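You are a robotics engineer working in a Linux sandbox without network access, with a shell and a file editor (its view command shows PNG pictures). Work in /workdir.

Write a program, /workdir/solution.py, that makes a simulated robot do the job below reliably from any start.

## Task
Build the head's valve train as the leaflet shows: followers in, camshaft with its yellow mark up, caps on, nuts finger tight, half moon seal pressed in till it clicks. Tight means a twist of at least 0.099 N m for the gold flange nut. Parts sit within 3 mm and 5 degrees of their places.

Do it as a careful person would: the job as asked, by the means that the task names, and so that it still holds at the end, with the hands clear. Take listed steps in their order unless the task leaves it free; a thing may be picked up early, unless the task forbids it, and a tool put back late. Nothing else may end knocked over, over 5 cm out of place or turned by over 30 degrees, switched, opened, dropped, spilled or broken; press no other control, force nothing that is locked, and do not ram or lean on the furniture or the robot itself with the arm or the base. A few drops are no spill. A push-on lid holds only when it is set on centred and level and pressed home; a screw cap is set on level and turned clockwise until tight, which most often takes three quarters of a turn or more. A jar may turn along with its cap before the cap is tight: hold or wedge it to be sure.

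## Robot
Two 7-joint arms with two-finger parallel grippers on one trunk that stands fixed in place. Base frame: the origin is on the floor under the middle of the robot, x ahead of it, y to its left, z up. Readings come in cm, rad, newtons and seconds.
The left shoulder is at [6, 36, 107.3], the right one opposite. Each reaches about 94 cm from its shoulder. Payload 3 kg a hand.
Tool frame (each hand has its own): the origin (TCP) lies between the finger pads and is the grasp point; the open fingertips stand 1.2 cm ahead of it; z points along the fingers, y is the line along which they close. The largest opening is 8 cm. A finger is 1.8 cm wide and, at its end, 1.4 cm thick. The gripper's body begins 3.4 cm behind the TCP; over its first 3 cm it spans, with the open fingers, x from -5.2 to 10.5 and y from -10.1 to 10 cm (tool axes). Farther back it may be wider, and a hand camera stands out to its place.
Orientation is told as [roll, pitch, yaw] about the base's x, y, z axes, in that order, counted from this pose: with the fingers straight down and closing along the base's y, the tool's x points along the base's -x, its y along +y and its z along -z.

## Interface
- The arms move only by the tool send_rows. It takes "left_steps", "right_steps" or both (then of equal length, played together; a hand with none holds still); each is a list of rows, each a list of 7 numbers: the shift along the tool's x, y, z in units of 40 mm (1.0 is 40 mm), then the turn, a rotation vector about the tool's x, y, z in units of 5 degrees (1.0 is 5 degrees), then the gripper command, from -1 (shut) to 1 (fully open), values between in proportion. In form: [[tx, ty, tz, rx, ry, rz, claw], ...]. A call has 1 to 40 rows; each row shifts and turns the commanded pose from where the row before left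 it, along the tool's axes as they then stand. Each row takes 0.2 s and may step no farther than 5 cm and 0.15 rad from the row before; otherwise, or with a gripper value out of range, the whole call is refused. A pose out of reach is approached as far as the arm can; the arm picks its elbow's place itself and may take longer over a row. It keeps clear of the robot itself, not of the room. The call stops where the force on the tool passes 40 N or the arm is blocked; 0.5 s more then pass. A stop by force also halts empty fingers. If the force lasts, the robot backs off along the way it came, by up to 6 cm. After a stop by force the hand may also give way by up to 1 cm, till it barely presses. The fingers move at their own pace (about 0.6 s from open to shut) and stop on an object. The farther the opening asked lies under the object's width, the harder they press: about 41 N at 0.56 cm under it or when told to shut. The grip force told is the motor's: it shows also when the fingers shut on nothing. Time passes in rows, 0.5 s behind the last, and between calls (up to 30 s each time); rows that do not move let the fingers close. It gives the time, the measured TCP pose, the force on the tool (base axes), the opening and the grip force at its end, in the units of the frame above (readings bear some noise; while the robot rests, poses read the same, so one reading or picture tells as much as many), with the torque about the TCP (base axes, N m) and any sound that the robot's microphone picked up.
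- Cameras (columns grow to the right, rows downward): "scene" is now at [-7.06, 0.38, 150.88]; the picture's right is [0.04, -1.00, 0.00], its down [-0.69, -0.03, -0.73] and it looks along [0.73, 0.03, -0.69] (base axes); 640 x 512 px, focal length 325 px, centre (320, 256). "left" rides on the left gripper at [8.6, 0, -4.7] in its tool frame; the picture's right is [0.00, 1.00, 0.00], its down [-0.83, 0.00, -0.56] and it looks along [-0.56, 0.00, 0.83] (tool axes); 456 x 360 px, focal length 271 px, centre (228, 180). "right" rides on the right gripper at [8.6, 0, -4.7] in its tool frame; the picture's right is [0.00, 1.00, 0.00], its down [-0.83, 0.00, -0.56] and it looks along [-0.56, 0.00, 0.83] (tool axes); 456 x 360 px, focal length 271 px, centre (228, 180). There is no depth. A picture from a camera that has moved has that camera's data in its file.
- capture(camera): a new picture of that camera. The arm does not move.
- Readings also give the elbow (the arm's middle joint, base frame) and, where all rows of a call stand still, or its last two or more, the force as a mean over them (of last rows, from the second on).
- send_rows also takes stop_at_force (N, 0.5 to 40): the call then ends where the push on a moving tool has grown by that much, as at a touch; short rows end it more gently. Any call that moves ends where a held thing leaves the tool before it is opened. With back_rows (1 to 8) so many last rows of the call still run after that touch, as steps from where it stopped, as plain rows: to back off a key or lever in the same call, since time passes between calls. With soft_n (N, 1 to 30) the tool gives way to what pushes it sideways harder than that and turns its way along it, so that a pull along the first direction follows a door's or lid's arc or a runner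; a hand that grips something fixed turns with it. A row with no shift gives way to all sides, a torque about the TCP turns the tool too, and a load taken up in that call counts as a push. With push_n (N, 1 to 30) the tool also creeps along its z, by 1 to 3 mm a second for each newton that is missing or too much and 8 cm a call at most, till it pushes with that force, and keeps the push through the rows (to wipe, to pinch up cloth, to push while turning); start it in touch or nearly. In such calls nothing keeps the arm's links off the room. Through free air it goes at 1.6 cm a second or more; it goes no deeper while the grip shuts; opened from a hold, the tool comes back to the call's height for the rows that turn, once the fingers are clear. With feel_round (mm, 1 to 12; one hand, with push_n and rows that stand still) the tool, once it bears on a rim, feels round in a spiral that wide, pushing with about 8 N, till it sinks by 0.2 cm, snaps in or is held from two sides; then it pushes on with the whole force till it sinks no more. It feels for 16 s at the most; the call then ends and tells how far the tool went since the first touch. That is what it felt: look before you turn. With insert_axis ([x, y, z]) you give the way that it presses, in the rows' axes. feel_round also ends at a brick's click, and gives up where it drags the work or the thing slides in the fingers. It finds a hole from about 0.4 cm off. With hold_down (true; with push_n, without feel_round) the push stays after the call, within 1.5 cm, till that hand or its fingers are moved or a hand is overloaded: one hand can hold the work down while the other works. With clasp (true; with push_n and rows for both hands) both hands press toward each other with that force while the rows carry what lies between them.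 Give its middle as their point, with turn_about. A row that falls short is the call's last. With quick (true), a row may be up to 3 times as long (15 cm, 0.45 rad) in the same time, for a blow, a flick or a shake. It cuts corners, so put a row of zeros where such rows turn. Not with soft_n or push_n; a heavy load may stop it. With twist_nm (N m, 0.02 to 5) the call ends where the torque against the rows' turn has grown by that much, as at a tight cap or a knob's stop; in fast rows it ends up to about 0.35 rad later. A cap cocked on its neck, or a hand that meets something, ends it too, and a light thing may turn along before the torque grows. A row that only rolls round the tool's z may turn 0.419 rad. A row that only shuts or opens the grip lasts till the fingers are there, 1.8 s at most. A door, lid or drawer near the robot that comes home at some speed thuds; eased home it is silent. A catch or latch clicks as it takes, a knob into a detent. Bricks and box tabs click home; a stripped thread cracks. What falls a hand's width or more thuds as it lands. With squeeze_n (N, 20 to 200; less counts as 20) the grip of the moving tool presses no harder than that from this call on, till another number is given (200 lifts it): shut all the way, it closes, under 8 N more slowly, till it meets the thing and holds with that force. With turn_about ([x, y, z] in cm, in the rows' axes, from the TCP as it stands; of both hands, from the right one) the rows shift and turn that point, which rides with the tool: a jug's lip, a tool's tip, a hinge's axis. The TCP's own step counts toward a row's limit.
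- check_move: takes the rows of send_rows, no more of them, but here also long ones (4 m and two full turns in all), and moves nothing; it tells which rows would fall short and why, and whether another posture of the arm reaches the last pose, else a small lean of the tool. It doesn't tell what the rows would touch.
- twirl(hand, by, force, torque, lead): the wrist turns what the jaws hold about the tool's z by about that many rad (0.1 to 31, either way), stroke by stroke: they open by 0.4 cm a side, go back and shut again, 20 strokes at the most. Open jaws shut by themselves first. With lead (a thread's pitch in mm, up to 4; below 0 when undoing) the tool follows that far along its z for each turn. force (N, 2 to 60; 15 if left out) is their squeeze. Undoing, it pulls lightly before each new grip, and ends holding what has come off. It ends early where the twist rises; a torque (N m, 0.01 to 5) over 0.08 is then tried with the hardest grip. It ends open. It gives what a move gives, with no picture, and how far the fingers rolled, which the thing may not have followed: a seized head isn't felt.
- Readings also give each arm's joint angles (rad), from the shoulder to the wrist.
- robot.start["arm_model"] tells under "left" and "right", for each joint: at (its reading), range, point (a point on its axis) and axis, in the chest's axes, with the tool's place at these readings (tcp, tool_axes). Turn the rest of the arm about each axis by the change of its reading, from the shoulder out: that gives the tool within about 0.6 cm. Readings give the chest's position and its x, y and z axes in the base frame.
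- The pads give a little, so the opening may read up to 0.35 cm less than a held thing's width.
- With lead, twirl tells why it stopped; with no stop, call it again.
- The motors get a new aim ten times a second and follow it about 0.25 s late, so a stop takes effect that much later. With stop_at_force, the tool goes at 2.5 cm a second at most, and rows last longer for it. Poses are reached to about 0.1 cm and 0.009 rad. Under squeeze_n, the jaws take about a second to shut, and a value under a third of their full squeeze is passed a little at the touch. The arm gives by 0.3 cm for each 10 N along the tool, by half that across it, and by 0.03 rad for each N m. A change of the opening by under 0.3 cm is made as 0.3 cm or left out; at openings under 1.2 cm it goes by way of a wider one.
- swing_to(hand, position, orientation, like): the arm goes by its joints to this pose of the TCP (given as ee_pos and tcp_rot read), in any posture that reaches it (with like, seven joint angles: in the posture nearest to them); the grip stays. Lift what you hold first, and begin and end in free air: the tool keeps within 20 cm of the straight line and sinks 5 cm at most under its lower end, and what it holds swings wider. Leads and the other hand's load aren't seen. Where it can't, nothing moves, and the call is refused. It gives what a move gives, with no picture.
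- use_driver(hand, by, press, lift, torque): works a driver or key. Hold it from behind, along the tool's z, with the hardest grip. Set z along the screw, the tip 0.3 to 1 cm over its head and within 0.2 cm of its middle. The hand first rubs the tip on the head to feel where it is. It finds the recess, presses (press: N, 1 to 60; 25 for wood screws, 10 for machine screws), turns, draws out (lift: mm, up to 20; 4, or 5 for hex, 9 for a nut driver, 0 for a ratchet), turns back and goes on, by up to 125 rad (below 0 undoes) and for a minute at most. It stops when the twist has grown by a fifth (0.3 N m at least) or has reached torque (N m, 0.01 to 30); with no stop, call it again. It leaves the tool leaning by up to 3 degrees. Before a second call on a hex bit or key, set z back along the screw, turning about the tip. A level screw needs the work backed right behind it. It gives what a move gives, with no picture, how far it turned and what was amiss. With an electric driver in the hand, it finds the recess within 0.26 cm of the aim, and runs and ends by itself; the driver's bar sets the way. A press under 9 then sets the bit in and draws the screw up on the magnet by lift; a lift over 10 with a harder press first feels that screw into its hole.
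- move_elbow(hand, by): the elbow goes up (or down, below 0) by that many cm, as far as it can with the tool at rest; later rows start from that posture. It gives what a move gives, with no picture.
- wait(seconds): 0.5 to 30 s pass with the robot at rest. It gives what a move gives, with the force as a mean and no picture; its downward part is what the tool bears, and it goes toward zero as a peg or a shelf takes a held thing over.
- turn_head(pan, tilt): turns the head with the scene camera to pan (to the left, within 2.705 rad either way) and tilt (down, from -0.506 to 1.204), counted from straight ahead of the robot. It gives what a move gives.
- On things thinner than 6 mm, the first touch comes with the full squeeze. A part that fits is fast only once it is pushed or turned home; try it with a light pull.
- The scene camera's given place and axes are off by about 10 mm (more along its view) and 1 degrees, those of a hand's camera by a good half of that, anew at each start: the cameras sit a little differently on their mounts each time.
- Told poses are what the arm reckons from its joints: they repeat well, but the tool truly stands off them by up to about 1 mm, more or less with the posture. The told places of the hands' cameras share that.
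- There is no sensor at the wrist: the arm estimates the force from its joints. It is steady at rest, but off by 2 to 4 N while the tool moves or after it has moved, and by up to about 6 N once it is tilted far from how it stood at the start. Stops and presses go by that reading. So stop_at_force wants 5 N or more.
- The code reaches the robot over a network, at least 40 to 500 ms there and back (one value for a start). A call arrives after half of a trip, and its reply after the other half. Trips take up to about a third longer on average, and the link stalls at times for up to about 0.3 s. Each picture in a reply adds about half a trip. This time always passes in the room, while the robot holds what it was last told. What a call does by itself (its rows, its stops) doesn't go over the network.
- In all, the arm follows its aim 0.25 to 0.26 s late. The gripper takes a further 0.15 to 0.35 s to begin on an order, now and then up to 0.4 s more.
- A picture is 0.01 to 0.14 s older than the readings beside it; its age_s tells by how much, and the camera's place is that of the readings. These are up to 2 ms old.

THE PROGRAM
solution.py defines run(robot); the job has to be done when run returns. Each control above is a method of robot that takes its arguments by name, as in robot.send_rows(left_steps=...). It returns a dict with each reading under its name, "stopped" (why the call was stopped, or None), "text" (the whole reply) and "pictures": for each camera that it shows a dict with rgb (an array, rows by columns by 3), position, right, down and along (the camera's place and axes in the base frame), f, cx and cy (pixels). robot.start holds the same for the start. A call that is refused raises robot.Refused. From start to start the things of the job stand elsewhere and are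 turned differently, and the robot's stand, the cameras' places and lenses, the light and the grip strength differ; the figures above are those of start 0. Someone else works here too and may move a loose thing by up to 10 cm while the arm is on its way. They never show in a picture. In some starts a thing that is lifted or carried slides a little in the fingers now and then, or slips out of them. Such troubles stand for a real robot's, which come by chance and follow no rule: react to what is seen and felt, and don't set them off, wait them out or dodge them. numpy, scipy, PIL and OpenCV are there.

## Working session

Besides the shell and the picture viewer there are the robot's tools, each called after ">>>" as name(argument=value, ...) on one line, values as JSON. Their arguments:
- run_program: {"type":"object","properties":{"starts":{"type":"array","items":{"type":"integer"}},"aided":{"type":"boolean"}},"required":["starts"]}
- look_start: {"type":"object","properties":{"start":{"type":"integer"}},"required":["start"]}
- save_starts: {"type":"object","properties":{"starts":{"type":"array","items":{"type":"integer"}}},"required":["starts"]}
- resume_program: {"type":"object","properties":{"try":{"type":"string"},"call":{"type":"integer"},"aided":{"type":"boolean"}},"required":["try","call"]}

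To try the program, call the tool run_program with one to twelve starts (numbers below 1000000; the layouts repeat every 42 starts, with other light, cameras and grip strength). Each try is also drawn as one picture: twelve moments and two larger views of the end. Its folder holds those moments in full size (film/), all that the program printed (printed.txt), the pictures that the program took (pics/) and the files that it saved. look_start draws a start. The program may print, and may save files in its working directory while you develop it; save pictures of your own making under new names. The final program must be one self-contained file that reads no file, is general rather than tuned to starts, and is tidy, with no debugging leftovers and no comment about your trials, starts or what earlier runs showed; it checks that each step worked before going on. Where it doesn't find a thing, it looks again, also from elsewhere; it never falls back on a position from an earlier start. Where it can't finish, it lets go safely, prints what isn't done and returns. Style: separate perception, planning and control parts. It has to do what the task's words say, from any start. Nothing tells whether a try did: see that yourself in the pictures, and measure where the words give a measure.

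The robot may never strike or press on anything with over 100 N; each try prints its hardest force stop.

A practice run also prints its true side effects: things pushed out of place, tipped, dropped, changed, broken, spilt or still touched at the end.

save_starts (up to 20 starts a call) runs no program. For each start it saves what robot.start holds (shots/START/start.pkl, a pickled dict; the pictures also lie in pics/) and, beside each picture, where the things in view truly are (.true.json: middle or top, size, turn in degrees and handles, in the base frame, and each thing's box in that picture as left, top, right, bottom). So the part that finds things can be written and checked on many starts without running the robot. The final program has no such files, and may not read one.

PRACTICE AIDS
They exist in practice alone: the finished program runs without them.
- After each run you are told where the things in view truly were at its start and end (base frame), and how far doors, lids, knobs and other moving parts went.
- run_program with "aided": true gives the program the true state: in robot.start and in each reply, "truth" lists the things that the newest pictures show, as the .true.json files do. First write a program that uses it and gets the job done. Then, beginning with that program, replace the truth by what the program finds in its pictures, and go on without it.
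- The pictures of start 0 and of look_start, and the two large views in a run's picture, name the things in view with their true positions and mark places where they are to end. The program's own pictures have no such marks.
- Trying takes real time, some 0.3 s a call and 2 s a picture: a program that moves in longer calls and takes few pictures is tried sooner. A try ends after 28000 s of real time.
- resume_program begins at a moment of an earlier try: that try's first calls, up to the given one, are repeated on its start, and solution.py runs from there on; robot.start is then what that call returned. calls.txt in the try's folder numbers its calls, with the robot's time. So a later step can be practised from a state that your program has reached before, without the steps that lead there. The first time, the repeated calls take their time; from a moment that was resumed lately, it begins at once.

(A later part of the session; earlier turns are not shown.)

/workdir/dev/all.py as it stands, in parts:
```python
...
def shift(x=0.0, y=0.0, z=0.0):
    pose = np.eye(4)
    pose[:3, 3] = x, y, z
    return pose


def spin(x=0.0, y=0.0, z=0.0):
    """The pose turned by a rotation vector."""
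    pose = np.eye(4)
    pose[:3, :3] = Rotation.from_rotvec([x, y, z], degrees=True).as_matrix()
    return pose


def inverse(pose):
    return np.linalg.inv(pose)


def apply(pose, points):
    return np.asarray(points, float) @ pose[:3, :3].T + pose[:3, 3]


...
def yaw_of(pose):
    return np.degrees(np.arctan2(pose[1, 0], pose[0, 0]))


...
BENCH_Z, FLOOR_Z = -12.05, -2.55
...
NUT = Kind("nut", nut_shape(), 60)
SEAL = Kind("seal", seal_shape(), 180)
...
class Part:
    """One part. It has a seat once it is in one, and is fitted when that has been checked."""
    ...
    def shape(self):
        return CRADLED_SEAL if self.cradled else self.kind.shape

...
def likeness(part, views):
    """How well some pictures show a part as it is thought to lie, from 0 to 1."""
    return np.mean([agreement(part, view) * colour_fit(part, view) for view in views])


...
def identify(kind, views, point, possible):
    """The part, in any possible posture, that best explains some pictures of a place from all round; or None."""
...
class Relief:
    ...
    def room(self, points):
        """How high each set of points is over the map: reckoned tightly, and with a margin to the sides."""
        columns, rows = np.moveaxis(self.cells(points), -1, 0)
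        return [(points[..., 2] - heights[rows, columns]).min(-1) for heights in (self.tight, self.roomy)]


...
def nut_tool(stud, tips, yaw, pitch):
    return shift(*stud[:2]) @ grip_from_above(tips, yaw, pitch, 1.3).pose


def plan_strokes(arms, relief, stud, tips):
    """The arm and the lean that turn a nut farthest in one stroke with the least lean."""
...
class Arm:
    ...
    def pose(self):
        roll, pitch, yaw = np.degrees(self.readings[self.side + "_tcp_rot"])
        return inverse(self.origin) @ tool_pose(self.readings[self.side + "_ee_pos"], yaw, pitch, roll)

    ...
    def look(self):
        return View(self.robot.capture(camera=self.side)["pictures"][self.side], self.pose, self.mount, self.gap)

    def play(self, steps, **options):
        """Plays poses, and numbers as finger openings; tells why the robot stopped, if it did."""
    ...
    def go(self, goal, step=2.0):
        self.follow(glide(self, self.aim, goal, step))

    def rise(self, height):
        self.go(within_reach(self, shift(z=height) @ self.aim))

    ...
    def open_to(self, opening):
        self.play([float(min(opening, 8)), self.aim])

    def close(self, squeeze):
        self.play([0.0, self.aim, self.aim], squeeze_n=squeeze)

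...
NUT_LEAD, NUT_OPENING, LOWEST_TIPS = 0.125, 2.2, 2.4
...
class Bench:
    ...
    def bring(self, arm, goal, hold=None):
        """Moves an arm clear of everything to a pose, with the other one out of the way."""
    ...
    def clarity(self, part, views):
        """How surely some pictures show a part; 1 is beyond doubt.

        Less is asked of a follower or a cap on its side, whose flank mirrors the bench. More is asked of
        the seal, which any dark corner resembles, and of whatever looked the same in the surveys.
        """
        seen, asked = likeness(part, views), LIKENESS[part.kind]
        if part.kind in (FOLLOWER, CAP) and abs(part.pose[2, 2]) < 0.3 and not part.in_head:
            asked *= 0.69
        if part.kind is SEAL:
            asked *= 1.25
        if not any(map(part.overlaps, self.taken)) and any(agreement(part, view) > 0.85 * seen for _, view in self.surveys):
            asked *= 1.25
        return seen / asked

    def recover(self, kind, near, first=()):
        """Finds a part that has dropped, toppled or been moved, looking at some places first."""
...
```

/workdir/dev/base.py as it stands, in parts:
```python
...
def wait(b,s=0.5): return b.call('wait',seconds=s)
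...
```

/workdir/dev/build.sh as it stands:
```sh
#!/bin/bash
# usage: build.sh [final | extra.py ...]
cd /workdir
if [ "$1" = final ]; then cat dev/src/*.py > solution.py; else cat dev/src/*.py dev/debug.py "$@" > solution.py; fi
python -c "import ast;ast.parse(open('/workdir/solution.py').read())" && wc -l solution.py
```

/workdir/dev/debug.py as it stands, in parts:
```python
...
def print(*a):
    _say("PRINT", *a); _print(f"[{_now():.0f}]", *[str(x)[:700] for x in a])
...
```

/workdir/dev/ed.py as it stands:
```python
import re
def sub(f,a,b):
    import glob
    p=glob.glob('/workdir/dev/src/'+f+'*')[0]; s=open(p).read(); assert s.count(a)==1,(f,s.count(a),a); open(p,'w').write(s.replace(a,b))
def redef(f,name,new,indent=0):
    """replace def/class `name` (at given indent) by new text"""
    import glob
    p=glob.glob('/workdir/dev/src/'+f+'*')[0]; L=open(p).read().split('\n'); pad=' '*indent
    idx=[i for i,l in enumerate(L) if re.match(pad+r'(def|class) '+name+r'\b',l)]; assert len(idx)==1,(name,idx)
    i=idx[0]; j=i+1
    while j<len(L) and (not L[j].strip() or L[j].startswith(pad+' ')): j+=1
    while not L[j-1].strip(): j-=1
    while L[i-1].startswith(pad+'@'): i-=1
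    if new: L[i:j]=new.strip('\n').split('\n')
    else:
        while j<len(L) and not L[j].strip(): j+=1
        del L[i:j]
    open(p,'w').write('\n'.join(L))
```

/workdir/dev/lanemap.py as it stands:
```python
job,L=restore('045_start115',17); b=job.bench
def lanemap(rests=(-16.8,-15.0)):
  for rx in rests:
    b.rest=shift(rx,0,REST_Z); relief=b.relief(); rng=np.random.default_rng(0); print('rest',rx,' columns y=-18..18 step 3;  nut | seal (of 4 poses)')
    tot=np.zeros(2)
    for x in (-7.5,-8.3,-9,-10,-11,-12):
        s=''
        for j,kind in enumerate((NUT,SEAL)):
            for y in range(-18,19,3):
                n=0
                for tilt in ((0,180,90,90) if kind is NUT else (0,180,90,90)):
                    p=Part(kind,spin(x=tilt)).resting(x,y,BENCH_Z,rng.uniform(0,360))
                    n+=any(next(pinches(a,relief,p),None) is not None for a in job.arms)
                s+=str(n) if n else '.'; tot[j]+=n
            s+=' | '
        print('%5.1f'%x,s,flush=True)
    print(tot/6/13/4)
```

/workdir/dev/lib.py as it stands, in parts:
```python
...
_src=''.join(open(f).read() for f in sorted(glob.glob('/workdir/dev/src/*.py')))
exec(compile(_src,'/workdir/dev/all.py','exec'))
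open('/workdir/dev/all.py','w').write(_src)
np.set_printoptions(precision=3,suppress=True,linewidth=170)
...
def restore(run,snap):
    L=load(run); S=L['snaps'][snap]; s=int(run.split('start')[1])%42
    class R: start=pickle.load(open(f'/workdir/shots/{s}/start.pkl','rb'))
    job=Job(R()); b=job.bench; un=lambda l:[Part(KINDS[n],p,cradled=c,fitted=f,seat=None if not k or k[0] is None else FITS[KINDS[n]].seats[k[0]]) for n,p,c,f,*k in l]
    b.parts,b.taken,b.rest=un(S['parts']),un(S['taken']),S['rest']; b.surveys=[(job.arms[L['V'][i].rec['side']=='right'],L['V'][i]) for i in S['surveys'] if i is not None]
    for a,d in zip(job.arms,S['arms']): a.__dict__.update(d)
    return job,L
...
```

View /workdir/view/a.png

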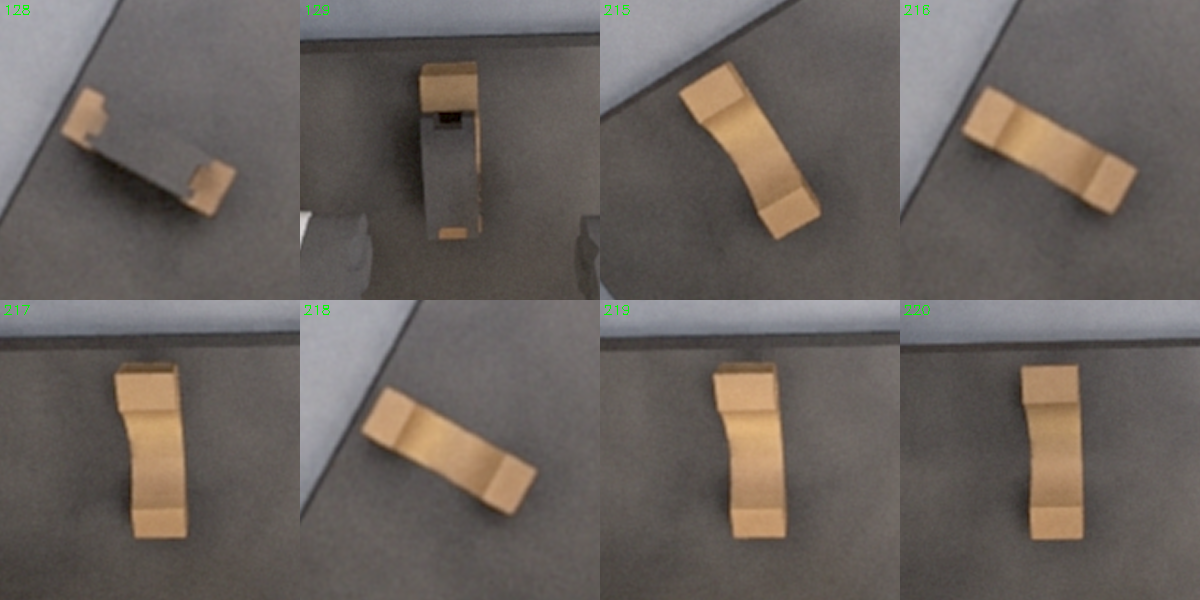

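```bash
cd /workdir; cat > /tmp/a.py <<'E'
exec(open('dev/lib.py').read())
job,L=restore('045_start115',17); b=job.bench; V=L['V']
b.taken.append(Part(SEAL,shift(8.51,-26.96,-9.44)@spin(z=1.6),True))
b.surveys.append((job.arms[1],V[127]))
groups={}
for i,r in enumerate(L['views']):
    if 3326<r['time']<3650 and r['ctx'][-1]=='inspect': groups.setdefault(sum(r['time']>t for t in (3353.1,3411.2,3469.4,3540.7,3600.3)),[]).append(i)
print(groups)
relief=b.relief()
for nocr in (False,True):
  for g in list(groups.values())[:3]:
    def possible(part):
        heights = relief.room(apply(part.pose, part.shape.points)[:, None])[0]
        return not (nocr and part.cradled) and np.percentile(heights, 90) > 0.3 and heights.min() < 3 and part.foot > BENCH_Z - 0.35
    vs=[V[i] for i in g]; p=identify(SEAL,vs,np.array([10,-28.4,-11]),possible)
    print(nocr,g,p.cradled,p.pose[:3,3],round(yaw_of(p.pose)),round(p.pose[2,2],2),round(p.foot,2),round(b.clarity(p,vs),2),[round(float(likeness(p,[v])),2) for v in vs],flush=True)
E
python - < /tmp/a.py
```

```text
{0: [215, 216, 217, 218, 219], 1: [222, 223, 224, 225, 226], 2: [229, 230, 231, 232, 233], 3: [236, 237, 238, 239, 240], 4: [241, 242, 243, 244, 245], 5: [248, 249, 250, 251, 252]}
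False [215, 216, 217, 218, 219] False [  9.93  -29.298 -11.353] -37 0.0 -12.01 1.07 [0.27, 0.26, 0.21, 0.25, 0.21]
False [222, 223, 224, 225, 226] False [  9.958 -28.348 -10.591] 1 1.0 -12.27 1.33 [0.34, 0.28, 0.26, 0.28, 0.34]
False [229, 230, 231, 232, 233] False [  9.994 -28.376 -10.153] 1 1.0 -11.82 1.11 [0.28, 0.26, 0.22, 0.29, 0.2]
True [215, 216, 217, 218, 219] False [  9.93  -29.298 -11.353] -37 0.0 -12.01 1.07 [0.27, 0.26, 0.21, 0.25, 0.21]
True [222, 223, 224, 225, 226] False [  9.958 -28.348 -10.591] 1 1.0 -12.27 1.33 [0.34, 0.28, 0.26, 0.28, 0.34]
True [229, 230, 231, 232, 233] False [  9.994 -28.376 -10.153] 1 1.0 -11.82 1.11 [0.28, 0.26, 0.22, 0.29, 0.2]
```

```bash
cd /workdir; cat > /tmp/a.py <<'E'
exec(open('dev/lib.py').read()); exec(open('dev/lanemap.py').read())
lanemap()
E
cat > /tmp/b.py <<'E'
import glob
_s=open('dev/lib.py').read().replace("exec(compile(_src","_src=_src.replace('lowest > BENCH_Z + 1.6','lowest > BENCH_Z + 0.8').replace('np.arange(-25, 51, 5)','np.arange(-27, 55, 3)');exec(compile(_src").replace("open('/workdir/dev/all.py','w').write(_src)","")
exec(_s); exec(open('dev/lanemap.py').read())
lanemap()
E
export OMP_NUM_THREADS=1 OPENBLAS_NUM_THREADS=1; (python - < /tmp/a.py > /tmp/a.out 2>&1 &) ; timeout 570 python - < /tmp/b.py > /tmp/b.out 2>&1; cat /tmp/a.out /tmp/b.out
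```

```text
rest -16.8  columns y=-18..18 step 3;  nut | seal (of 4 poses)
 -7.5 4...........4 | 4...........4 | 
 -8.3 4...........4 | 4...........4 | 
 -9.0 421.22222.224 | 411.11111.114 | 
-10.0 43..33221..34 | 441.23332.144 | 
-11.0 4434324434344 | 4444444444444 | 
-12.0 4433242434444 | 4444444444444 | 
[0.503 0.538]
rest -15.0  columns y=-18..18 step 3;  nut | seal (of 4 poses)
 -7.5 4...........4 | 4...........4 | 
 -8.3 4...........4 | 4...........4 | 
 -9.0 4...........4 | 4...........4 | 
-10.0 4312322112234 | 4431233322144 | 
-11.0 4424323424244 | 4444344344444 | 
-12.0 44.........44 | 4421.11.1..44 | 
[0.359 0.423]
rest -16.8  columns y=-18..18 step 3;  nut | seal (of 4 poses)
 -7.5 4...........4 | 4...........4 | 
 -8.3 4..........24 | 421..11....24 | 
 -9.0 442.33443.244 | 444.43244.234 | 
-10.0 441.34323.244 | 443.44444.244 | 
-11.0 4434324434344 | 4444444444444 | 
-12.0 4433242434444 | 4444444444444 | 
[0.577 0.66 ]
rest -15.0  columns y=-18..18 step 3;  nut | seal (of 4 poses)
 -7.5 4...........4 | 4...........4 | 
 -8.3 4...........4 | 4...........4 | 
 -9.0 4...........4 | 4..........14 | 
-10.0 4442343233344 | 4433233344344 | 
-11.0 4424323424244 | 4444444344444 | 
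-12.0 44.........44 | 4421.11.1..44 | 
[0.401 0.455]
```

```bash
cd /workdir; cat > /tmp/a.py <<'E'
exec(open('dev/ed.py').read())
sub('e_','lowest > BENCH_Z + 1.6','lowest > BENCH_Z + 1')
sub('e_','np.arange(-25, 51, 5)','np.arange(-27, 55, 3)')
sub('g_','''        Less is asked of a follower or a cap on its side, whose flank mirrors the bench. More is asked of
        the seal, which any dark corner resembles, and of whatever looked the same in the surveys.
''','''        Less is asked of a follower or a cap on its side, whose flank mirrors the bench. More is asked of
        whatever looked the same in the surveys, and of the seal, which any dark corner resembles,
        above all the shade beside its empty cradle.
''')
sub('g_','''            asked *= 1.25
        if not any(map(part.overlaps, self.taken))''','''            by_cradle = any(other.cradled and 0.8 < np.linalg.norm(part.centre - other.centre) < 4 for other in self.taken)
            asked *= 1.8 if by_cradle else 1.25
        if not any(map(part.overlaps, self.taken))''')
E
python - < /tmp/a.py; sed -n 805,822p runs/045_start115/calls.txt | cut -c1-150; cat dev/x_drop.py | head -30; cat dev/x_tmp.py | head -30; cat dev/natural.py
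```

```text
805 2447.8 s send_rows
806 2447.9 s capture
807 2451.8 s send_rows
808 2451.9 s capture
809 2454.3 s send_rows
810 2455.7 s send_rows
811 2457.3 s send_rows
812 2459.3 s send_rows
813 2459.4 s capture
814 2461.2 s send_rows
815 2464.9 s send_rows
816 2469.2 s send_rows
817 2469.3 s capture
818 2478.1 s send_rows
819 2478.9 s send_rows
820 2486.4 s send_rows
821 2486.5 s capture
822 2488.6 s send_rows

def _build(self):
    b = self.bench; self.prepare(); b.search(SEAL)
    rng = np.random.default_rng(int(abs(self.arms[0].origin[0, 3]) * 1e4) % 9973)
    seen = {}
    def note(v, arm):
        for t in v.truth or []:
            if t["name"] in _TRUE: yield _TRUE[t["name"]], apply(inverse(arm.origin), t["centre"]), t
    for kind in [FOLLOWER] * 6 + [NUT] * 4 + [CAP] * 3 + [SEAL]:
        try:
            fit = FITS[kind]; seat = fit.seats[rng.integers(len(fit.seats))]; goal = shift(z=fit.let_go) @ seat
            if not b.loose(kind): continue
            part, leg = self.plan(b.loose(kind), goal)
            try: b.measure(part, leg)
            except Lost: b.parts.remove(part); continue
            _, leg = self.plan([part], goal); arm = leg.arm
            held = self.grasp(part, leg); part.cradled = False
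            arm.go(shift(z=1.6) @ arm.aim, 0.6)
            way = route(arm, b.relief(part), shift(z=1.6) @ leg.leave, apply(held, part.shape.points[::3]))
            k = int(rng.uniform(0.15, 1.0) * len(way)); start = part.centre
            arm.play(way[:max(1, k - 1)]) if k > 38 else None
            arm.opening = 0.0
            rows = way[max(1, k - 1) if k > 38 else 0:k]
            arm.play(rows + [arm.gap + 0.9] + [way[min(k, len(way) - 1)]] * 3)
            at = arm.pose[:3, 3]; b.parts.remove(part); arm.rise(4)
            others = [p.centre for p in b.loose(kind)] + seen.get(kind.name, [])
            v = b.overlook(np.r_[at[:2], BENCH_Z + 0.6 if np.any(np.abs(at[:2]) > [7, 16]) else FLOOR_Z], 27); arm = min(self.arms, key=lambda a: a.parked)
            new = lambda l: [(c, t) for n, c, t in l if n == kind.name and all(np.linalg.norm(c - o) > 1.6 for o in others)]
            found = new(note(v, arm))
            if not found:
def _first(self):
    nut = min(self.bench.loose(NUT), key=lambda p: np.linalg.norm(p.centre[:2] - [-16, -23]))
    nut.pose = shift(2.4, 9.6, 2.7) @ spin(z=-60); nut.seat = FITS[NUT].seats[3]
import re,glob,sys
for d in sorted(glob.glob('runs/'+sys.argv[1]+'_*')):
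    try: T=open(d+'/log.txt').read().split('\n')
    except OSError: continue
    mv=None
    for i,l in enumerate(T):
        m=re.search(r'> move (\w+)\((\S+) (\S+) (\S+)',l)
        if m: mv=m
        if mv and ('left the tool' in l or 'not in the fingers' in l):
            p=re.search(r'\((\S+) (\S+) (\S+) \|',l); t=float(l[1:8])
            res=None
            for k in T[i:]:
                r=re.search(r'< inspect \[(\S+), \w+\((\S+) (\S+) (\S+) \| (\S+) (\S+) (\S+)\)',k)
                if r and float(r[1])>.8: res=r
                if '< plan' in k or '> measure_cam' in k or 'stopped:' in k: break
            f=lambda m,a,b:' '.join('%5.1f'%float(m[j]) for j in range(a,b)) if m else '-'
            print(d[5:].ljust(13),'%5.0f'%t,mv[1][:4].ljust(4),'from',f(mv,2,4),'at',f(p,1,4),'->',f(res,2,5),'|',f(res,6,8), '%4.0fs'%(float(k[1:8])-t) if k[1:8].strip() else '')
```

```bash
cd /workdir; cat > dev/x_tmp.py <<'E'

def _first(self):
    b = self.bench
    b.taken.append(Part(SEAL, shift(8.51, -26.96, -9.44) @ spin(z=1.6), True))
    b.recover(SEAL, np.array([-11.2, 2.4, 7.0]), [np.array([-10.68, -5.23, -10.27])])
E
python dev/resume.py 045_start115 17 1 dev/x_tmp.py
```

```text
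2435 solution.py
snapshot at call 784 seal
```

>>> resume_program(try="045_start115", call=816, aided=true)

```text
start 115: the program ran to its end; ended at 2681 s after 63 calls; force stops 0; side effects: none; picture: runs/046_start115/film.png
truly, at the start (base frame, cm): cam follower middle [65.1, 27.5, 74.3], turned -99.0 degrees; cam follower middle [64.1, 21.4, 74.3], turned -99.0 degrees; cam follower middle [71.1, 26.5, 74.3], turned -99.0 degrees; cam follower middle [70.1, 20.4, 74.3], turned -99.0 degrees; cam follower middle [77.0, 25.6, 74.3], turned -99.0 degrees; cam follower middle [76.0, 19.5, 74.3], turned -99.0 degrees; new camshaft middle [62.5, -2.4, 76.2], turned -93.0 degrees; cam cap middle [72.3, -28.3, 73.8], turned 1.0 degrees; cam cap middle [76.9, -28.2, 73.8], turned 1.0 degrees; cam cap middle [81.5, -28.1, 73.8], turned 1.0 degrees; gold flange nut middle [63.0, -24.1, 73.3], turned -89.0 degrees; gold flange nut middle [63.1, -28.6, 73.3], turned -89.0 degrees; gold flange nut middle [63.2, -33.1, 73.3], turned -89.0 degrees; gold flange nut middle [67.6, -24.0, 73.3], turned -89.0 degrees; gold flange nut middle [67.7, -28.5, 73.3], turned -89.0 degrees; gold flange nut middle [67.8, -33.0, 73.3], turned -89.0 degrees
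truly, at the end (base frame, cm): cam follower middle [79.5, -3.7, 81.0], turned -54.0 degrees; cam follower middle [79.5, -13.3, 81.0], turned -63.0 degrees; cam follower middle [79.5, 1.7, 81.0], turned 109.0 degrees; cam follower middle [79.5, -7.9, 81.0], turned -102.0 degrees; cam follower middle [79.5, 5.9, 81.0], turned -130.0 degrees; cam follower middle [79.5, 11.3, 81.0], turned -122.0 degrees; new camshaft middle [79.5, -2.3, 84.0], turned -90.0 degrees; cam cap middle [79.5, -1.0, 85.1], turned -90.0 degrees; cam cap middle [79.5, -10.5, 85.1], turned -90.0 degrees; cam cap middle [79.5, 8.5, 85.1], turned -90.0 degrees; half moon seal middle [79.5, 14.2, 83.2], turned -90.0 degrees; black boot middle [62.3, -49.5, 74.6], turned -90.0 degrees
```

```bash
cd /workdir; cat runs/046_start115/printed.txt; grep -v "likeness\|look \|newcomers\|> grasp" runs/046_start115/log.txt | sed 's/  */ /g' | cut -c1-200 | head -70
```

```text
[ 2469.2] > recover seal [-11.2 2.4 7. ] [[-10.68 -5.23 -10.27]]
[ 2469.2] > inspect seal [-10.68 -5.23 -10.27]
[ 2497.8] < inspect [1.690, seal(-9.89 -6.41 -10.43 | 59.3 0.0 0.0)] cpu 23.0
[ 2497.8] SNAP 0 call 12
[ 2497.8] > fit seal (0.00 15.20 0.00 | 0.0 0.0 0.0)
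[ 2497.8] < plan [seal(-9.89 -6.41 -10.43 | 59.3 0.0 0.0), Leg[left take(-10.49 -6.41 -10.47 | -0.7 -27.0 0.0) leave(-17.37 -3.23 -9.37 | 30.0 -15.0 -0.0) last=False w=3.35 cost=12.11]] cpu 3.0
[ 2497.8] > move seal(-9.89 -6.41 -10.43 | 59.3 0.0 0.0) Leg[left take(-10.49 -6.41 -10.47 | -0.7 -27.0 0.0) leave(-17.37 -3.23 -9.37 | 30.0 -15.0 -0.0) last=False w=3.35 cost=12.11]
[ 2543.2] #17 left 5 {'stop_at_force': 9} (-10.45 -6.49 -10.46 | -0.7 -27.0 -0.0) gap 4.8 F [-0.7, 1.0, 0.6] | 
[ 2545.0] #18 left 3 {'squeeze_n': 25} (-10.46 -6.50 -10.46 | -0.7 -27.0 -0.0) gap 3.31 F [-0.6, 1.0, 0.7] | 
[ 2545.0] < grasp (-0.52 -0.00 0.24 | 117.2 -13.1 -156.2) cpu 0.1
[ 2545.0] < seen [(-0.58 -0.13 0.08 | 117.5 -12.6 -157.3), 0.311] cpu 0.0
[ 2546.9] > set_down hold(-0.52 -0.00 0.24 | 117.2 -13.1 -156.2) (-16.85 -2.93 -9.45 | 90.5 6.0 10.4)
[ 2551.5] < seen [(-0.58 -0.04 0.09 | 117.5 -12.6 -157.3), 0.433] cpu 0.0
[ 2551.5] < seen [(-0.57 -0.04 0.08 | 117.6 -12.3 -157.8), 0.422] cpu 0.0
[ 2551.5] < seen [(-0.58 -0.04 0.09 | 117.5 -12.5 -157.4), 0.425] cpu 0.0
[ 2556.2] #24 left 20 {'stop_at_force': 6} (-17.31 -3.27 -9.44 | 29.8 -15.1 -0.2) gap 3.31 F [-0.5, -0.1, -0.9] | row 13 (left hand): TOUCH; the commanded pose now lies on the row's line, as far along
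[ 2559.0] > recover seal [-16.97 -3.08 -10.34] [[-16.97 -3.08 -10.34]]
[ 2559.0] > inspect seal [-16.97 -3.08 -10.34]
[ 2591.4] < inspect [1.800, seal(-17.16 -3.09 -9.60 | 87.9 0.0 0.0)] cpu 21.4
[ 2591.4] < plan [seal(-17.16 -3.09 -9.60 | 87.9 0.0 0.0), Leg[left take(-17.01 -3.09 -8.85 | -2.1 -0.0 -0.0) leave(-0.00 15.05 1.35 | -90.0 -0.0 0.0) last=True w=3.35 cost=0.21]] cpu 0.0
[ 2591.4] > measure seal(-17.16 -3.09 -9.60 | 87.9 0.0 0.0) Leg[left take(-17.01 -3.09 -8.85 | -2.1 -0.0 -0.0) leave(-0.00 15.05 1.35 | -90.0 -0.0 0.0) last=True w=3.35 cost=0.21]
[ 2634.3] < plan [seal(-17.18 -3.16 -9.43 | 88.4 0.0 0.0), Leg[left take(-17.03 -3.16 -8.68 | -1.6 -0.0 -0.0) leave(-0.00 15.05 1.35 | -90.0 -0.0 0.0) last=True w=3.35 cost=0.21]] cpu 0.0
[ 2634.3] > move seal(-17.18 -3.16 -9.43 | 88.4 0.0 0.0) Leg[left take(-17.03 -3.16 -8.68 | -1.6 -0.0 -0.0) leave(-0.00 15.05 1.35 | -90.0 -0.0 0.0) last=True w=3.35 cost=0.21]
[ 2639.9] #47 left 5 {'stop_at_force': 9} (-17.04 -3.14 -8.67 | -1.7 -0.2 -0.1) gap 4.64 F [-1.1, 0.1, -0.4] | 
[ 2641.7] #48 left 3 {'squeeze_n': 25} (-17.04 -3.19 -8.65 | -1.7 -0.3 0.4) gap 3.2 F [-1.1, 0.3, 0.3] | 
[ 2641.7] < grasp (0.15 -0.00 0.79 | -90.0 0.0 180.0) cpu 0.0
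[ 2641.7] < seen [(0.13 -0.01 0.74 | -90.0 0.0 179.0), 0.431] cpu 0.0
[ 2643.5] > insert hold(0.15 -0.00 0.79 | -90.0 0.0 180.0) (0.00 15.20 0.60 | 180.0 0.0 0.0)
[ 2650.0] < seen [(0.13 -0.04 0.77 | -90.0 0.0 178.9), 0.411] cpu 0.0
[ 2650.0] < seen [(0.13 -0.04 0.76 | -90.0 0.0 179.2), 0.425] cpu 0.0
[ 2650.0] < seen [(0.13 -0.03 0.75 | -90.0 0.0 179.0), 0.429] cpu 0.0
[ 2653.4] #54 left 7 {'stop_at_force': 6} (-0.02 15.03 1.25 | -89.8 -0.0 0.1) gap 3.3 F [-0.7, 0.1, 0.6] | 
[ 2656.5] > press_home seal(0.00 15.20 0.15 | 180.0 0.0 0.0)
[ 2658.9] #57 left 3 {'squeeze_n': 20} (0.04 15.05 5.69 | -89.8 -0.0 0.0) gap 0.0 F [-0.3, -1.2, -1.0] | 
[ 2663.1] > press (-0.00 15.90 1.20 | 180.0 0.0 180.0) [1.500, -4.500] 30 0.100
[ 2671.7] #61 left 61 {'stop_at_force': 30} (0.07 15.86 1.19 | -0.1 -0.0 -0.2) gap 0.0 F [-1.1, 0.2, 3.6] | row 34 (left hand): TOUCH; the commanded pose now lies on the row's line, as far along as th
[ 2672.9] < press -0.006 cpu 0.0
[ 2681.0] END cpu 51.231146244
```

View /workdir/runs/046_start115/film.png

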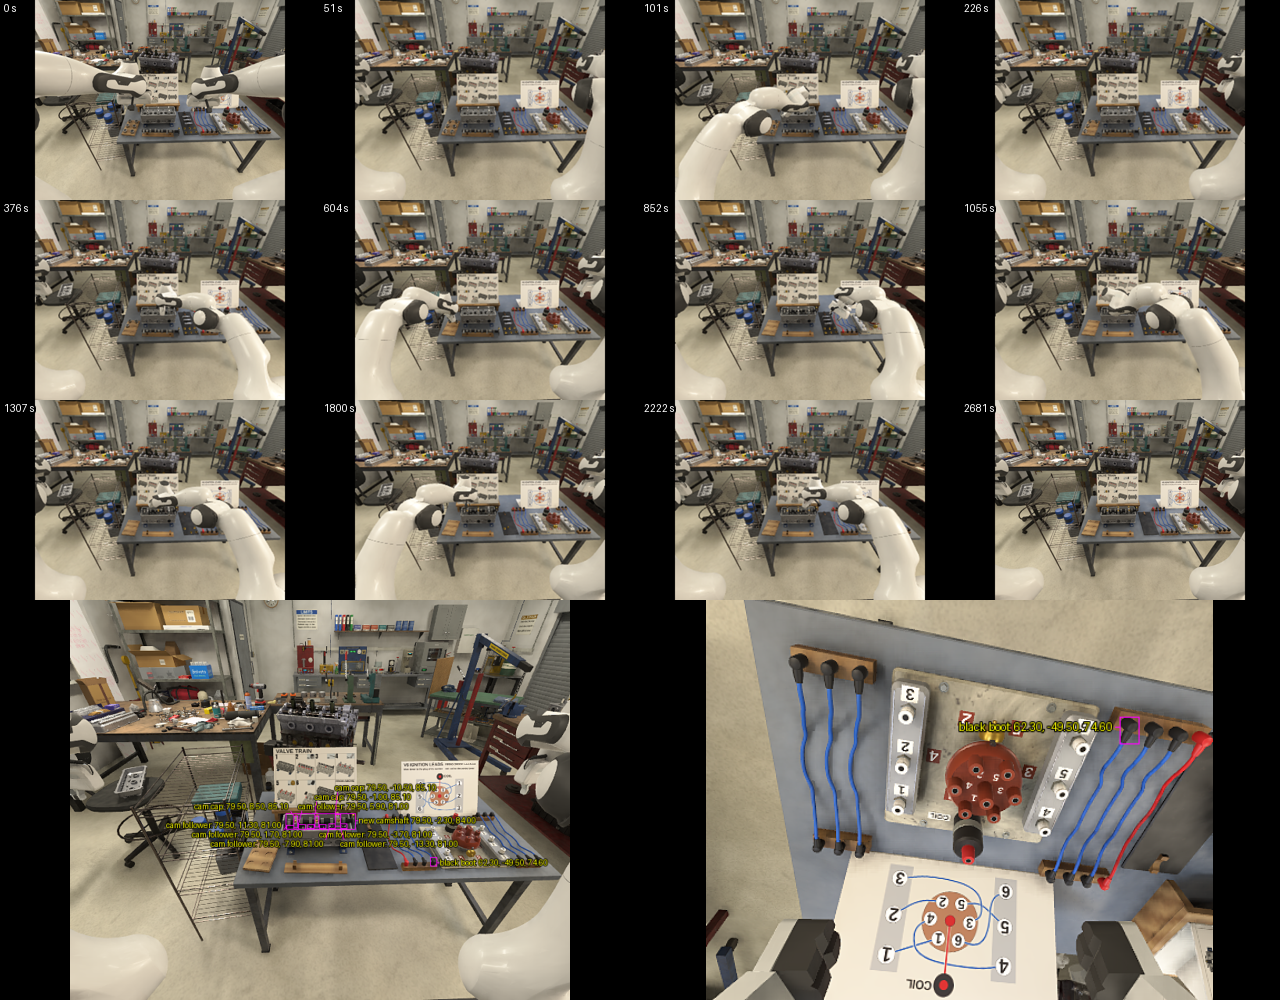

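```bash
cd /workdir; awk '/> run_down/{n++} n==2' runs/045_start116/log.txt | sed 's/  */ /g' | cut -c1-170 | head -40; ls runs/045_start116 | grep -v '^v[0-9]' 
```

```text
[ 1032.5] > run_down nut(2.40 0.00 2.70 | 180.0 0.0 0.0)
[ 1039.0] #403 right 29 {} (2.44 0.01 6.35 | -0.0 -15.0 0.2) gap 2.04 F [-0.1, 0.8, 1.4] T [-0.23, 0.06, -0.02] | 
[ 1040.2] #404 right 3 {} (2.44 -0.03 5.35 | -0.0 -15.0 0.2) gap 2.04 F [1.0, 0.0, 0.2] T [0.02, 0.14, 0.03] | 
[ 1042.0] #405 right 6 {'stop_at_force': 9} (2.43 -0.01 4.38 | -0.0 -15.0 0.2) gap 2.04 F [0.3, 0.0, 1.3] T [-0.11, 0.09, 0.26] | 
[ 1043.7] #406 right 3 {'squeeze_n': 60} (2.39 0.01 4.36 | 0.2 -15.0 -0.3) gap 1.24 F [-1.2, -0.1, 1.0] T [-0.01, 0.19, 0.13] | 
[ 1044.7] #407 right 2 {} (2.39 0.01 4.36 | 0.1 -15.0 -0.3) gap 1.24 F [-0.4, -0.2, 2.8] T [-0.03, 0.23, 0.13] | 
[ 1045.5] #408 right 1 {} (2.39 0.01 4.36 | 0.1 -15.0 -0.3) gap 1.24 F [0.6, -0.4, 3.3] T [-0.02, 0.22, 0.14] | 
[ 1050.1] #409 right 17 {} (2.38 -0.00 4.36 | 30.0 -14.9 -0.1) gap 1.24 F [-4.4, -1.6, 3.8] T [-0.11, 0.23, 0.06] | 
[ 1051.8] #410 right 5 {} (2.37 0.02 4.35 | 0.1 -14.9 -0.1) gap 1.24 F [-4.3, -1.6, 2.6] T [-0.04, 0.21, 0.04] | 
[ 1057.1] #411 right 17 {} (2.34 -0.01 4.29 | 30.1 -15.3 0.0) gap 1.24 F [-3.5, -2.9, 0.8] T [0.05, 0.31, 0.0] | 
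[ 1058.7] #412 right 5 {} (2.32 0.03 4.28 | 0.2 -15.4 -0.2) gap 1.24 F [-5.2, -0.6, 1.4] T [-0.17, 0.21, 0.15] | 
[ 1064.0] #413 right 17 {} (2.42 -0.00 4.32 | 29.9 -15.2 -0.1) gap 1.24 F [0.3, 1.7, 2.7] T [0.02, 0.35, 0.12] | 
[ 1065.6] #414 right 5 {} (2.42 -0.00 4.31 | 0.1 -15.3 0.0) gap 1.24 F [1.3, 0.3, 1.0] T [0.02, 0.26, -0.01] | 
[ 1070.5] #415 right 17 {} (2.44 0.01 4.32 | 29.7 -15.1 0.0) gap 1.24 F [1.4, 3.4, 3.2] T [0.06, 0.22, 0.04] | 
[ 1072.2] #416 right 5 {} (2.45 -0.00 4.30 | -0.0 -15.2 0.1) gap 1.24 F [0.6, -1.0, 2.5] T [0.08, 0.34, 0.06] | 
[ 1077.2] #417 right 17 {} (2.44 0.02 4.36 | 29.9 -15.0 -0.1) gap 1.24 F [4.3, 2.0, 1.3] T [0.1, 0.26, 0.12] | 
[ 1078.8] #418 right 5 {} (2.45 -0.00 4.35 | 0.1 -15.1 -0.1) gap 1.24 F [0.9, 0.9, 2.3] T [0.1, 0.3, 0.11] | 
[ 1083.5] #419 right 17 {} (2.45 0.02 4.32 | 29.7 -15.0 0.0) gap 1.24 F [1.6, 1.9, 3.5] T [-0.02, 0.38, -0.02] | 
[ 1085.2] #420 right 5 {} (2.45 -0.00 4.31 | 0.1 -15.1 0.0) gap 1.24 F [0.7, 0.2, 3.0] T [0.17, 0.45, 0.12] | 
[ 1090.1] #421 right 17 {} (2.41 -0.00 4.34 | 30.4 -15.1 -0.2) gap 1.24 F [-3.2, -1.2, 4.6] T [-0.19, 0.39, 0.14] | 
[ 1091.7] #422 right 5 {} (2.41 -0.00 4.32 | 0.2 -15.0 -0.3) gap 1.24 F [-5.8, -0.7, 2.9] T [0.04, 0.23, -0.12] | 
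[ 1097.0] #423 right 17 {} (2.40 -0.01 4.31 | 30.1 -14.8 -0.2) gap 1.24 F [-5.6, -2.8, 3.5] T [0.03, 0.13, 0.09] | 
[ 1098.6] #424 right 5 {} (2.40 -0.00 4.29 | 0.3 -14.9 -0.2) gap 1.24 F [-5.4, -1.4, 3.6] T [-0.12, 0.06, 0.02] | 
[ 1103.8] #425 right 17 {} (2.47 0.04 4.25 | 29.9 -15.1 -0.1) gap 1.24 F [0.4, 0.3, 4.1] T [0.11, 0.23, 0.11] | 
[ 1105.4] #426 right 5 {} (2.48 0.01 4.24 | 0.1 -15.1 0.0) gap 1.24 F [1.3, -0.1, 2.7] T [-0.11, 0.3, 0.03] | 
[ 1110.4] #427 right 17 {} (2.42 0.01 4.22 | 30.0 -15.1 0.1) gap 1.24 F [-2.6, -2.2, 4.1] T [0.01, 0.37, 0.16] | 
[ 1112.0] #428 right 5 {} (2.42 0.01 4.21 | 0.1 -15.1 0.1) gap 1.24 F [0.3, -0.3, 3.5] T [-0.1, 0.3, -0.07] | 
[ 1116.7] #429 right 17 {} (2.42 -0.00 4.21 | 30.0 -15.0 -0.2) gap 1.24 F [-1.6, -0.9, 1.8] T [-0.15, 0.4, 0.01] | 
[ 1118.3] #430 right 5 {} (2.43 0.01 4.20 | 0.2 -15.0 -0.2) gap 1.24 F [-3.0, -2.0, 0.7] T [-0.06, 0.43, -0.24] | 
[ 1123.5] #431 right 17 {} (2.44 0.01 4.16 | 30.1 -14.9 -0.1) gap 1.24 F [-2.5, -0.3, 1.9] T [-0.12, 0.38, -0.05] | 
[ 1125.1] #432 right 5 {} (2.43 0.02 4.16 | 0.1 -15.0 -0.2) gap 1.24 F [0.8, -1.7, 1.3] T [0.01, 0.24, 0.03] | 
[ 1130.1] #433 right 17 {} (2.45 0.03 4.20 | 29.9 -15.0 -0.1) gap 1.24 F [2.1, -0.6, 1.6] T [0.02, 0.3, 0.1] | 
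[ 1131.8] #434 right 5 {} (2.46 0.02 4.18 | 0.2 -15.0 -0.2) gap 1.24 F [0.7, -0.8, 1.2] T [0.03, 0.25, 0.0] | 
[ 1136.4] #435 right 17 {} (2.45 0.03 4.17 | 29.9 -15.1 -0.1) gap 1.24 F [0.6, -0.9, 1.4] T [0.1, 0.35, 0.07] | 
[ 1138.0] #436 right 5 {} (2.45 0.02 4.16 | 0.1 -15.1 -0.2) gap 1.24 F [1.2, -1.9, 0.8] T [0.12, 0.35, -0.04] | 
[ 1143.2] #437 right 17 {} (2.44 0.03 4.13 | 30.2 -14.9 -0.2) gap 1.24 F [0.4, -0.1, 0.5] T [0.17, 0.2, -0.01] | 
[ 1144.8] #438 right 5 {} (2.44 0.02 4.11 | -0.0 -15.0 -0.1) gap 1.24 F [0.3, -0.6, -0.2] T [-0.04, 0.25, 0.03] | 
[ 1149.6] #439 right 17 {} (2.39 0.02 4.06 | 30.1 -14.9 -0.2) gap 1.24 F [-3.2, -1.3, 0.4] T [0.15, 0.24, 0.13] | 
[ 1151.2] #440 right 5 {} (2.39 0.02 4.05 | 0.3 -15.0 -0.1) gap 1.24 F [-3.9, -1.9, 0.8] T [-0.09, 0.28, 0.1] | 
[ 1156.4] #441 right 17 {} (2.43 0.04 4.08 | 29.7 -15.0 0.0) gap 1.24 F [-0.7, 1.4, 0.6] T [0.21, 0.05, 0.08] | 
calls.txt
film
film.png
log.pkl
log.txt
pics
printed.txt
solution.py
```

```bash
cd /workdir; cat > /tmp/a.py <<'E'
import re,glob,numpy as np
out=[]
for d in sorted(glob.glob('runs/045_*')):
    T=open(d+'/log.txt').read().split('> run_down')[1:]; row=[]
    for blk in T:
        blk=blk.split('SNAP')[0]
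        v=[(float(m[1]),[float(x) for x in m[2].split(',')]) for m in re.finditer(r'gap (\S+) F \[[^\]]*\] T \[([^\]]*)\]',blk)]
        held=[(g,t[2]) for g,t in v if 1.0<g<1.7]
        if len(held)>4:
            base=np.median([t for g,t in held[:4]]); row.append(max(t-base for g,t in held[-4:]))
    print(d[5:],np.round(row,2))
E
python - < /tmp/a.py
```

```text
045_start105 [0.35 0.16 0.17 0.2  0.25 0.22]
045_start115 [0.08 0.22 0.22 0.1  0.24 0.22]
045_start116 [0.06 0.11 0.21 0.06 0.14 0.16]
045_start117 [0.15 0.01 0.05 0.14 0.23 0.  ]
045_start118 [0.28 0.43 0.24 0.22 0.28 0.44]
045_start119 [0.36 0.22 0.19 0.42 0.34 0.13]
045_start120 [0.2  0.08 0.24 0.31 0.01 0.24]
045_start121 [0.16 0.18 0.3  0.42 0.09 0.1 ]
045_start122 [0.14 0.17 0.05 0.06 0.11]
045_start123 [0.16 0.12 0.25 0.21 0.04 0.14]
045_start124 [0.18 0.07 0.23 0.14 0.11 0.24]
045_start125 [0.08 0.34 0.19 0.26 0.08 0.28]
```

```bash
cd /workdir; cat > dev/x_tmp.py <<'E'

def _first(self):
    b = self.bench
    for nut in [p for p in b.parts if p.kind is NUT]:
        strokes = plan_strokes(self.arms, b.relief(nut), nut.seat[:3, 3], LOWEST_TIPS)
        arm = strokes.arm
        def truth():
            v = arm.look(); ts = [t for t in v.truth or [] if "nut" in t["name"]]
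            t = min(ts, key=lambda t: np.linalg.norm(apply(inverse(arm.origin), t["centre"])[:2] - nut.seat[:2, 3]))
            return t["yaw"], apply(inverse(arm.origin), t["centre"]).round(2)
        tool = nut_tool(nut.seat[:3, 3], 2.4, strokes.first, strokes.pitch); arm.opening = 4.0
        b.bring(arm, shift(z=3) @ tool); y0, c = truth()
        own = y0 + 90 - yaw_of(arm.origin)
        yaw = strokes.first - (strokes.first - own - 30) % 60
        for attempt in range(2):
            tool = nut_tool(nut.seat[:3, 3], 2.4, yaw, strokes.pitch); arm.opening = NUT_OPENING
            b.bring(arm, shift(z=2) @ tool); arm.go(tool); arm.close(60)
            if arm.gap < 1.34: break
            arm.open_to(NUT_OPENING); arm.rise(3); yaw -= 30
        rows = []
        for turn in (0, 2, 4, 6, 9, 12, 16, 20):
            p = nut_tool(nut.seat[:3, 3], 2.4, yaw - turn, strokes.pitch); arm.play([p, p, p])
            r = arm.robot.wait(seconds=1.0); rows.append((turn, r[arm.side + "_finger_gap"], r[arm.side + "_ft_torque"][2]))
        arm.open_to(NUT_OPENING); r = arm.robot.wait(seconds=1.0); free = r[arm.side + "_ft_torque"][2]
        arm.rise(3); arm.open_to(4.0); y1, _ = truth()
        print(nut.seat[:2, 3], c, "yaw", y0, "->", y1, "free", free, rows)
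E
python dev/resume.py 045_start115 17 0 dev/x_tmp.py; sed -n 783,786p runs/045_start115/calls.txt
```

```text
2456 solution.py
snapshot at call 784 seal
783 2384.0 s send_rows
784 2385.4 s send_rows
785 2392.1 s send_rows
786 2392.2 s capture
```

>>> resume_program(try="045_start115", call=816, aided=true)

```text
start 115: the program ran to its end; ended at 2802 s after 193 calls; force stops 0; side effects: none; picture: runs/047_start115/film.png
truly, at the start (base frame, cm): cam follower middle [65.1, 27.5, 74.3], turned -99.0 degrees; cam follower middle [64.1, 21.4, 74.3], turned -99.0 degrees; cam follower middle [71.1, 26.5, 74.3], turned -99.0 degrees; cam follower middle [70.1, 20.4, 74.3], turned -99.0 degrees; cam follower middle [77.0, 25.6, 74.3], turned -99.0 degrees; cam follower middle [76.0, 19.5, 74.3], turned -99.0 degrees; new camshaft middle [62.5, -2.4, 76.2], turned -93.0 degrees; cam cap middle [72.3, -28.3, 73.8], turned 1.0 degrees; cam cap middle [76.9, -28.2, 73.8], turned 1.0 degrees; cam cap middle [81.5, -28.1, 73.8], turned 1.0 degrees; gold flange nut middle [63.0, -24.1, 73.3], turned -89.0 degrees; gold flange nut middle [63.1, -28.6, 73.3], turned -89.0 degrees; gold flange nut middle [63.2, -33.1, 73.3], turned -89.0 degrees; gold flange nut middle [67.6, -24.0, 73.3], turned -89.0 degrees; gold flange nut middle [67.7, -28.5, 73.3], turned -89.0 degrees; gold flange nut middle [67.8, -33.0, 73.3], turned -89.0 degrees
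truly, at the end (base frame, cm): cam follower middle [79.5, -3.7, 81.0], turned -54.0 degrees; cam follower middle [79.5, -13.3, 81.0], turned -63.0 degrees; cam follower middle [79.5, 1.7, 81.0], turned 109.0 degrees; cam follower middle [79.5, -7.9, 81.0], turned -102.0 degrees; cam follower middle [79.5, 5.9, 81.0], turned -130.0 degrees; cam follower middle [79.5, 11.3, 81.0], turned -122.0 degrees; new camshaft middle [79.5, -2.3, 84.0], turned -90.0 degrees; cam cap middle [79.5, -1.0, 85.1], turned -90.0 degrees; cam cap middle [79.5, -10.5, 85.1], turned -90.0 degrees; cam cap middle [79.5, 8.6, 85.1], turned -90.0 degrees; gold flange nut middle [81.9, -1.0, 86.6], turned 18.0 degrees; gold flange nut middle [77.1, 8.6, 86.6], turned 19.0 degrees; gold flange nut middle [81.9, 8.6, 86.6], turned 17.0 degrees; half moon seal middle [69.6, -7.4, 72.8], turned -31.0 degrees; black boot middle [62.3, -49.5, 74.6], turned -90.0 degrees
[2528] [2.4 0. ] [2.38 0.01 2.47] yaw 20.0 -> 18.0 free 0.05 [(0, 1.22, -0.04), (2, 1.23, 0.1), (4, 1.25, 0.16), (6, 1.26, 0.26), (9, 1.26, 0.25), (12, 1.3, 0.16), (16, 1.31, 0.2), (20, 1.36, 0.14)]
[2574] [ 2.4 -9.6] [ 2.38 -9.59  2.47] yaw 21.0 -> 19.0 free 0.11 [(0, 1.23, -0.02), (2, 1.23, 0.09), (4, 1.25, 0.05), (6, 1.25, 0.14), (9, 1.26, 0.16), (12, 1.3, 0.2), (16, 1.33, 0.24), (20, 1.34, 0.18)]
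[2629] [-2.4  9.6] [-2.35  9.67  2.57] yaw 28.0 -> 19.0 free -0.03 [(0, 1.25, 0.0), (2, 1.25, 0.08), (4, 1.25, 0.0), (6, 1.25, 0.12), (9, 1.26, 0.13), (12, 1.28, 0.06), (16, 1.3, 0.08), (20, 1.33, 0.03)]
[2685] [-2.4  0. ] [-2.42  0.    2.47] yaw -150.0 -> -160.0 free 0.12 [(0, 1.25, 0.1), (2, 1.25, 0.17), (4, 1.25, 0.11), (6, 1.25, 0.15), (9, 1.25, 0.17), (12, 1.25, 0.18), (16, 1.28, 0.19), (20, 1.3, 0.18)]
[2740] [2.4 9.6] [2.45 9.69 2.57] yaw 19.0 -> 17.0 free -0.04 [(0, 1.22, -0.08), (2, 1.23, 0.08), (4, 1.25, 0.08), (6, 1.26, 0.06), (9, 1.26, 0.02), (12, 1.3, 0.03), (16, 1.33, 0.02), (20, 1.34, 0.07)]
[2796] [-2.4 -9.6] [-2.42 -9.6   2.47] yaw -106.0 -> -115.0 free 0.06 [(0, 1.25, 0.14), (2, 1.25, 0.16), (4, 1.25, 0.19), (6, 1.25, 0.19), (9, 1.26, 0.19), (12, 1.26, 0.18), (16, 1.3, 0.14), (20, 1.33, 0.16)]
[2802] not done: 1 x seal
```

```bash
cd /workdir; grep -l "twirl\|twist_nm" dev/*.py dev/src_0*/*.py; ls runs | head -24; grep -il "twist\|twirl" runs/*/printed.txt | head
```

```text
dev/base2.py
dev/e7.py
dev/e8.py
002_start1
005_start0
006_start0
007_start0
008_start0
009_start0
010_start0
011_start0
012_start0
013_start0
014_start0
015_start0
016_start0
017_start0
018_start0
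019_start0
020_start0
021_start0
022_start0
022_start16
022_start20
022_start7
023_start0
023_start14
runs/011_start0/printed.txt
```

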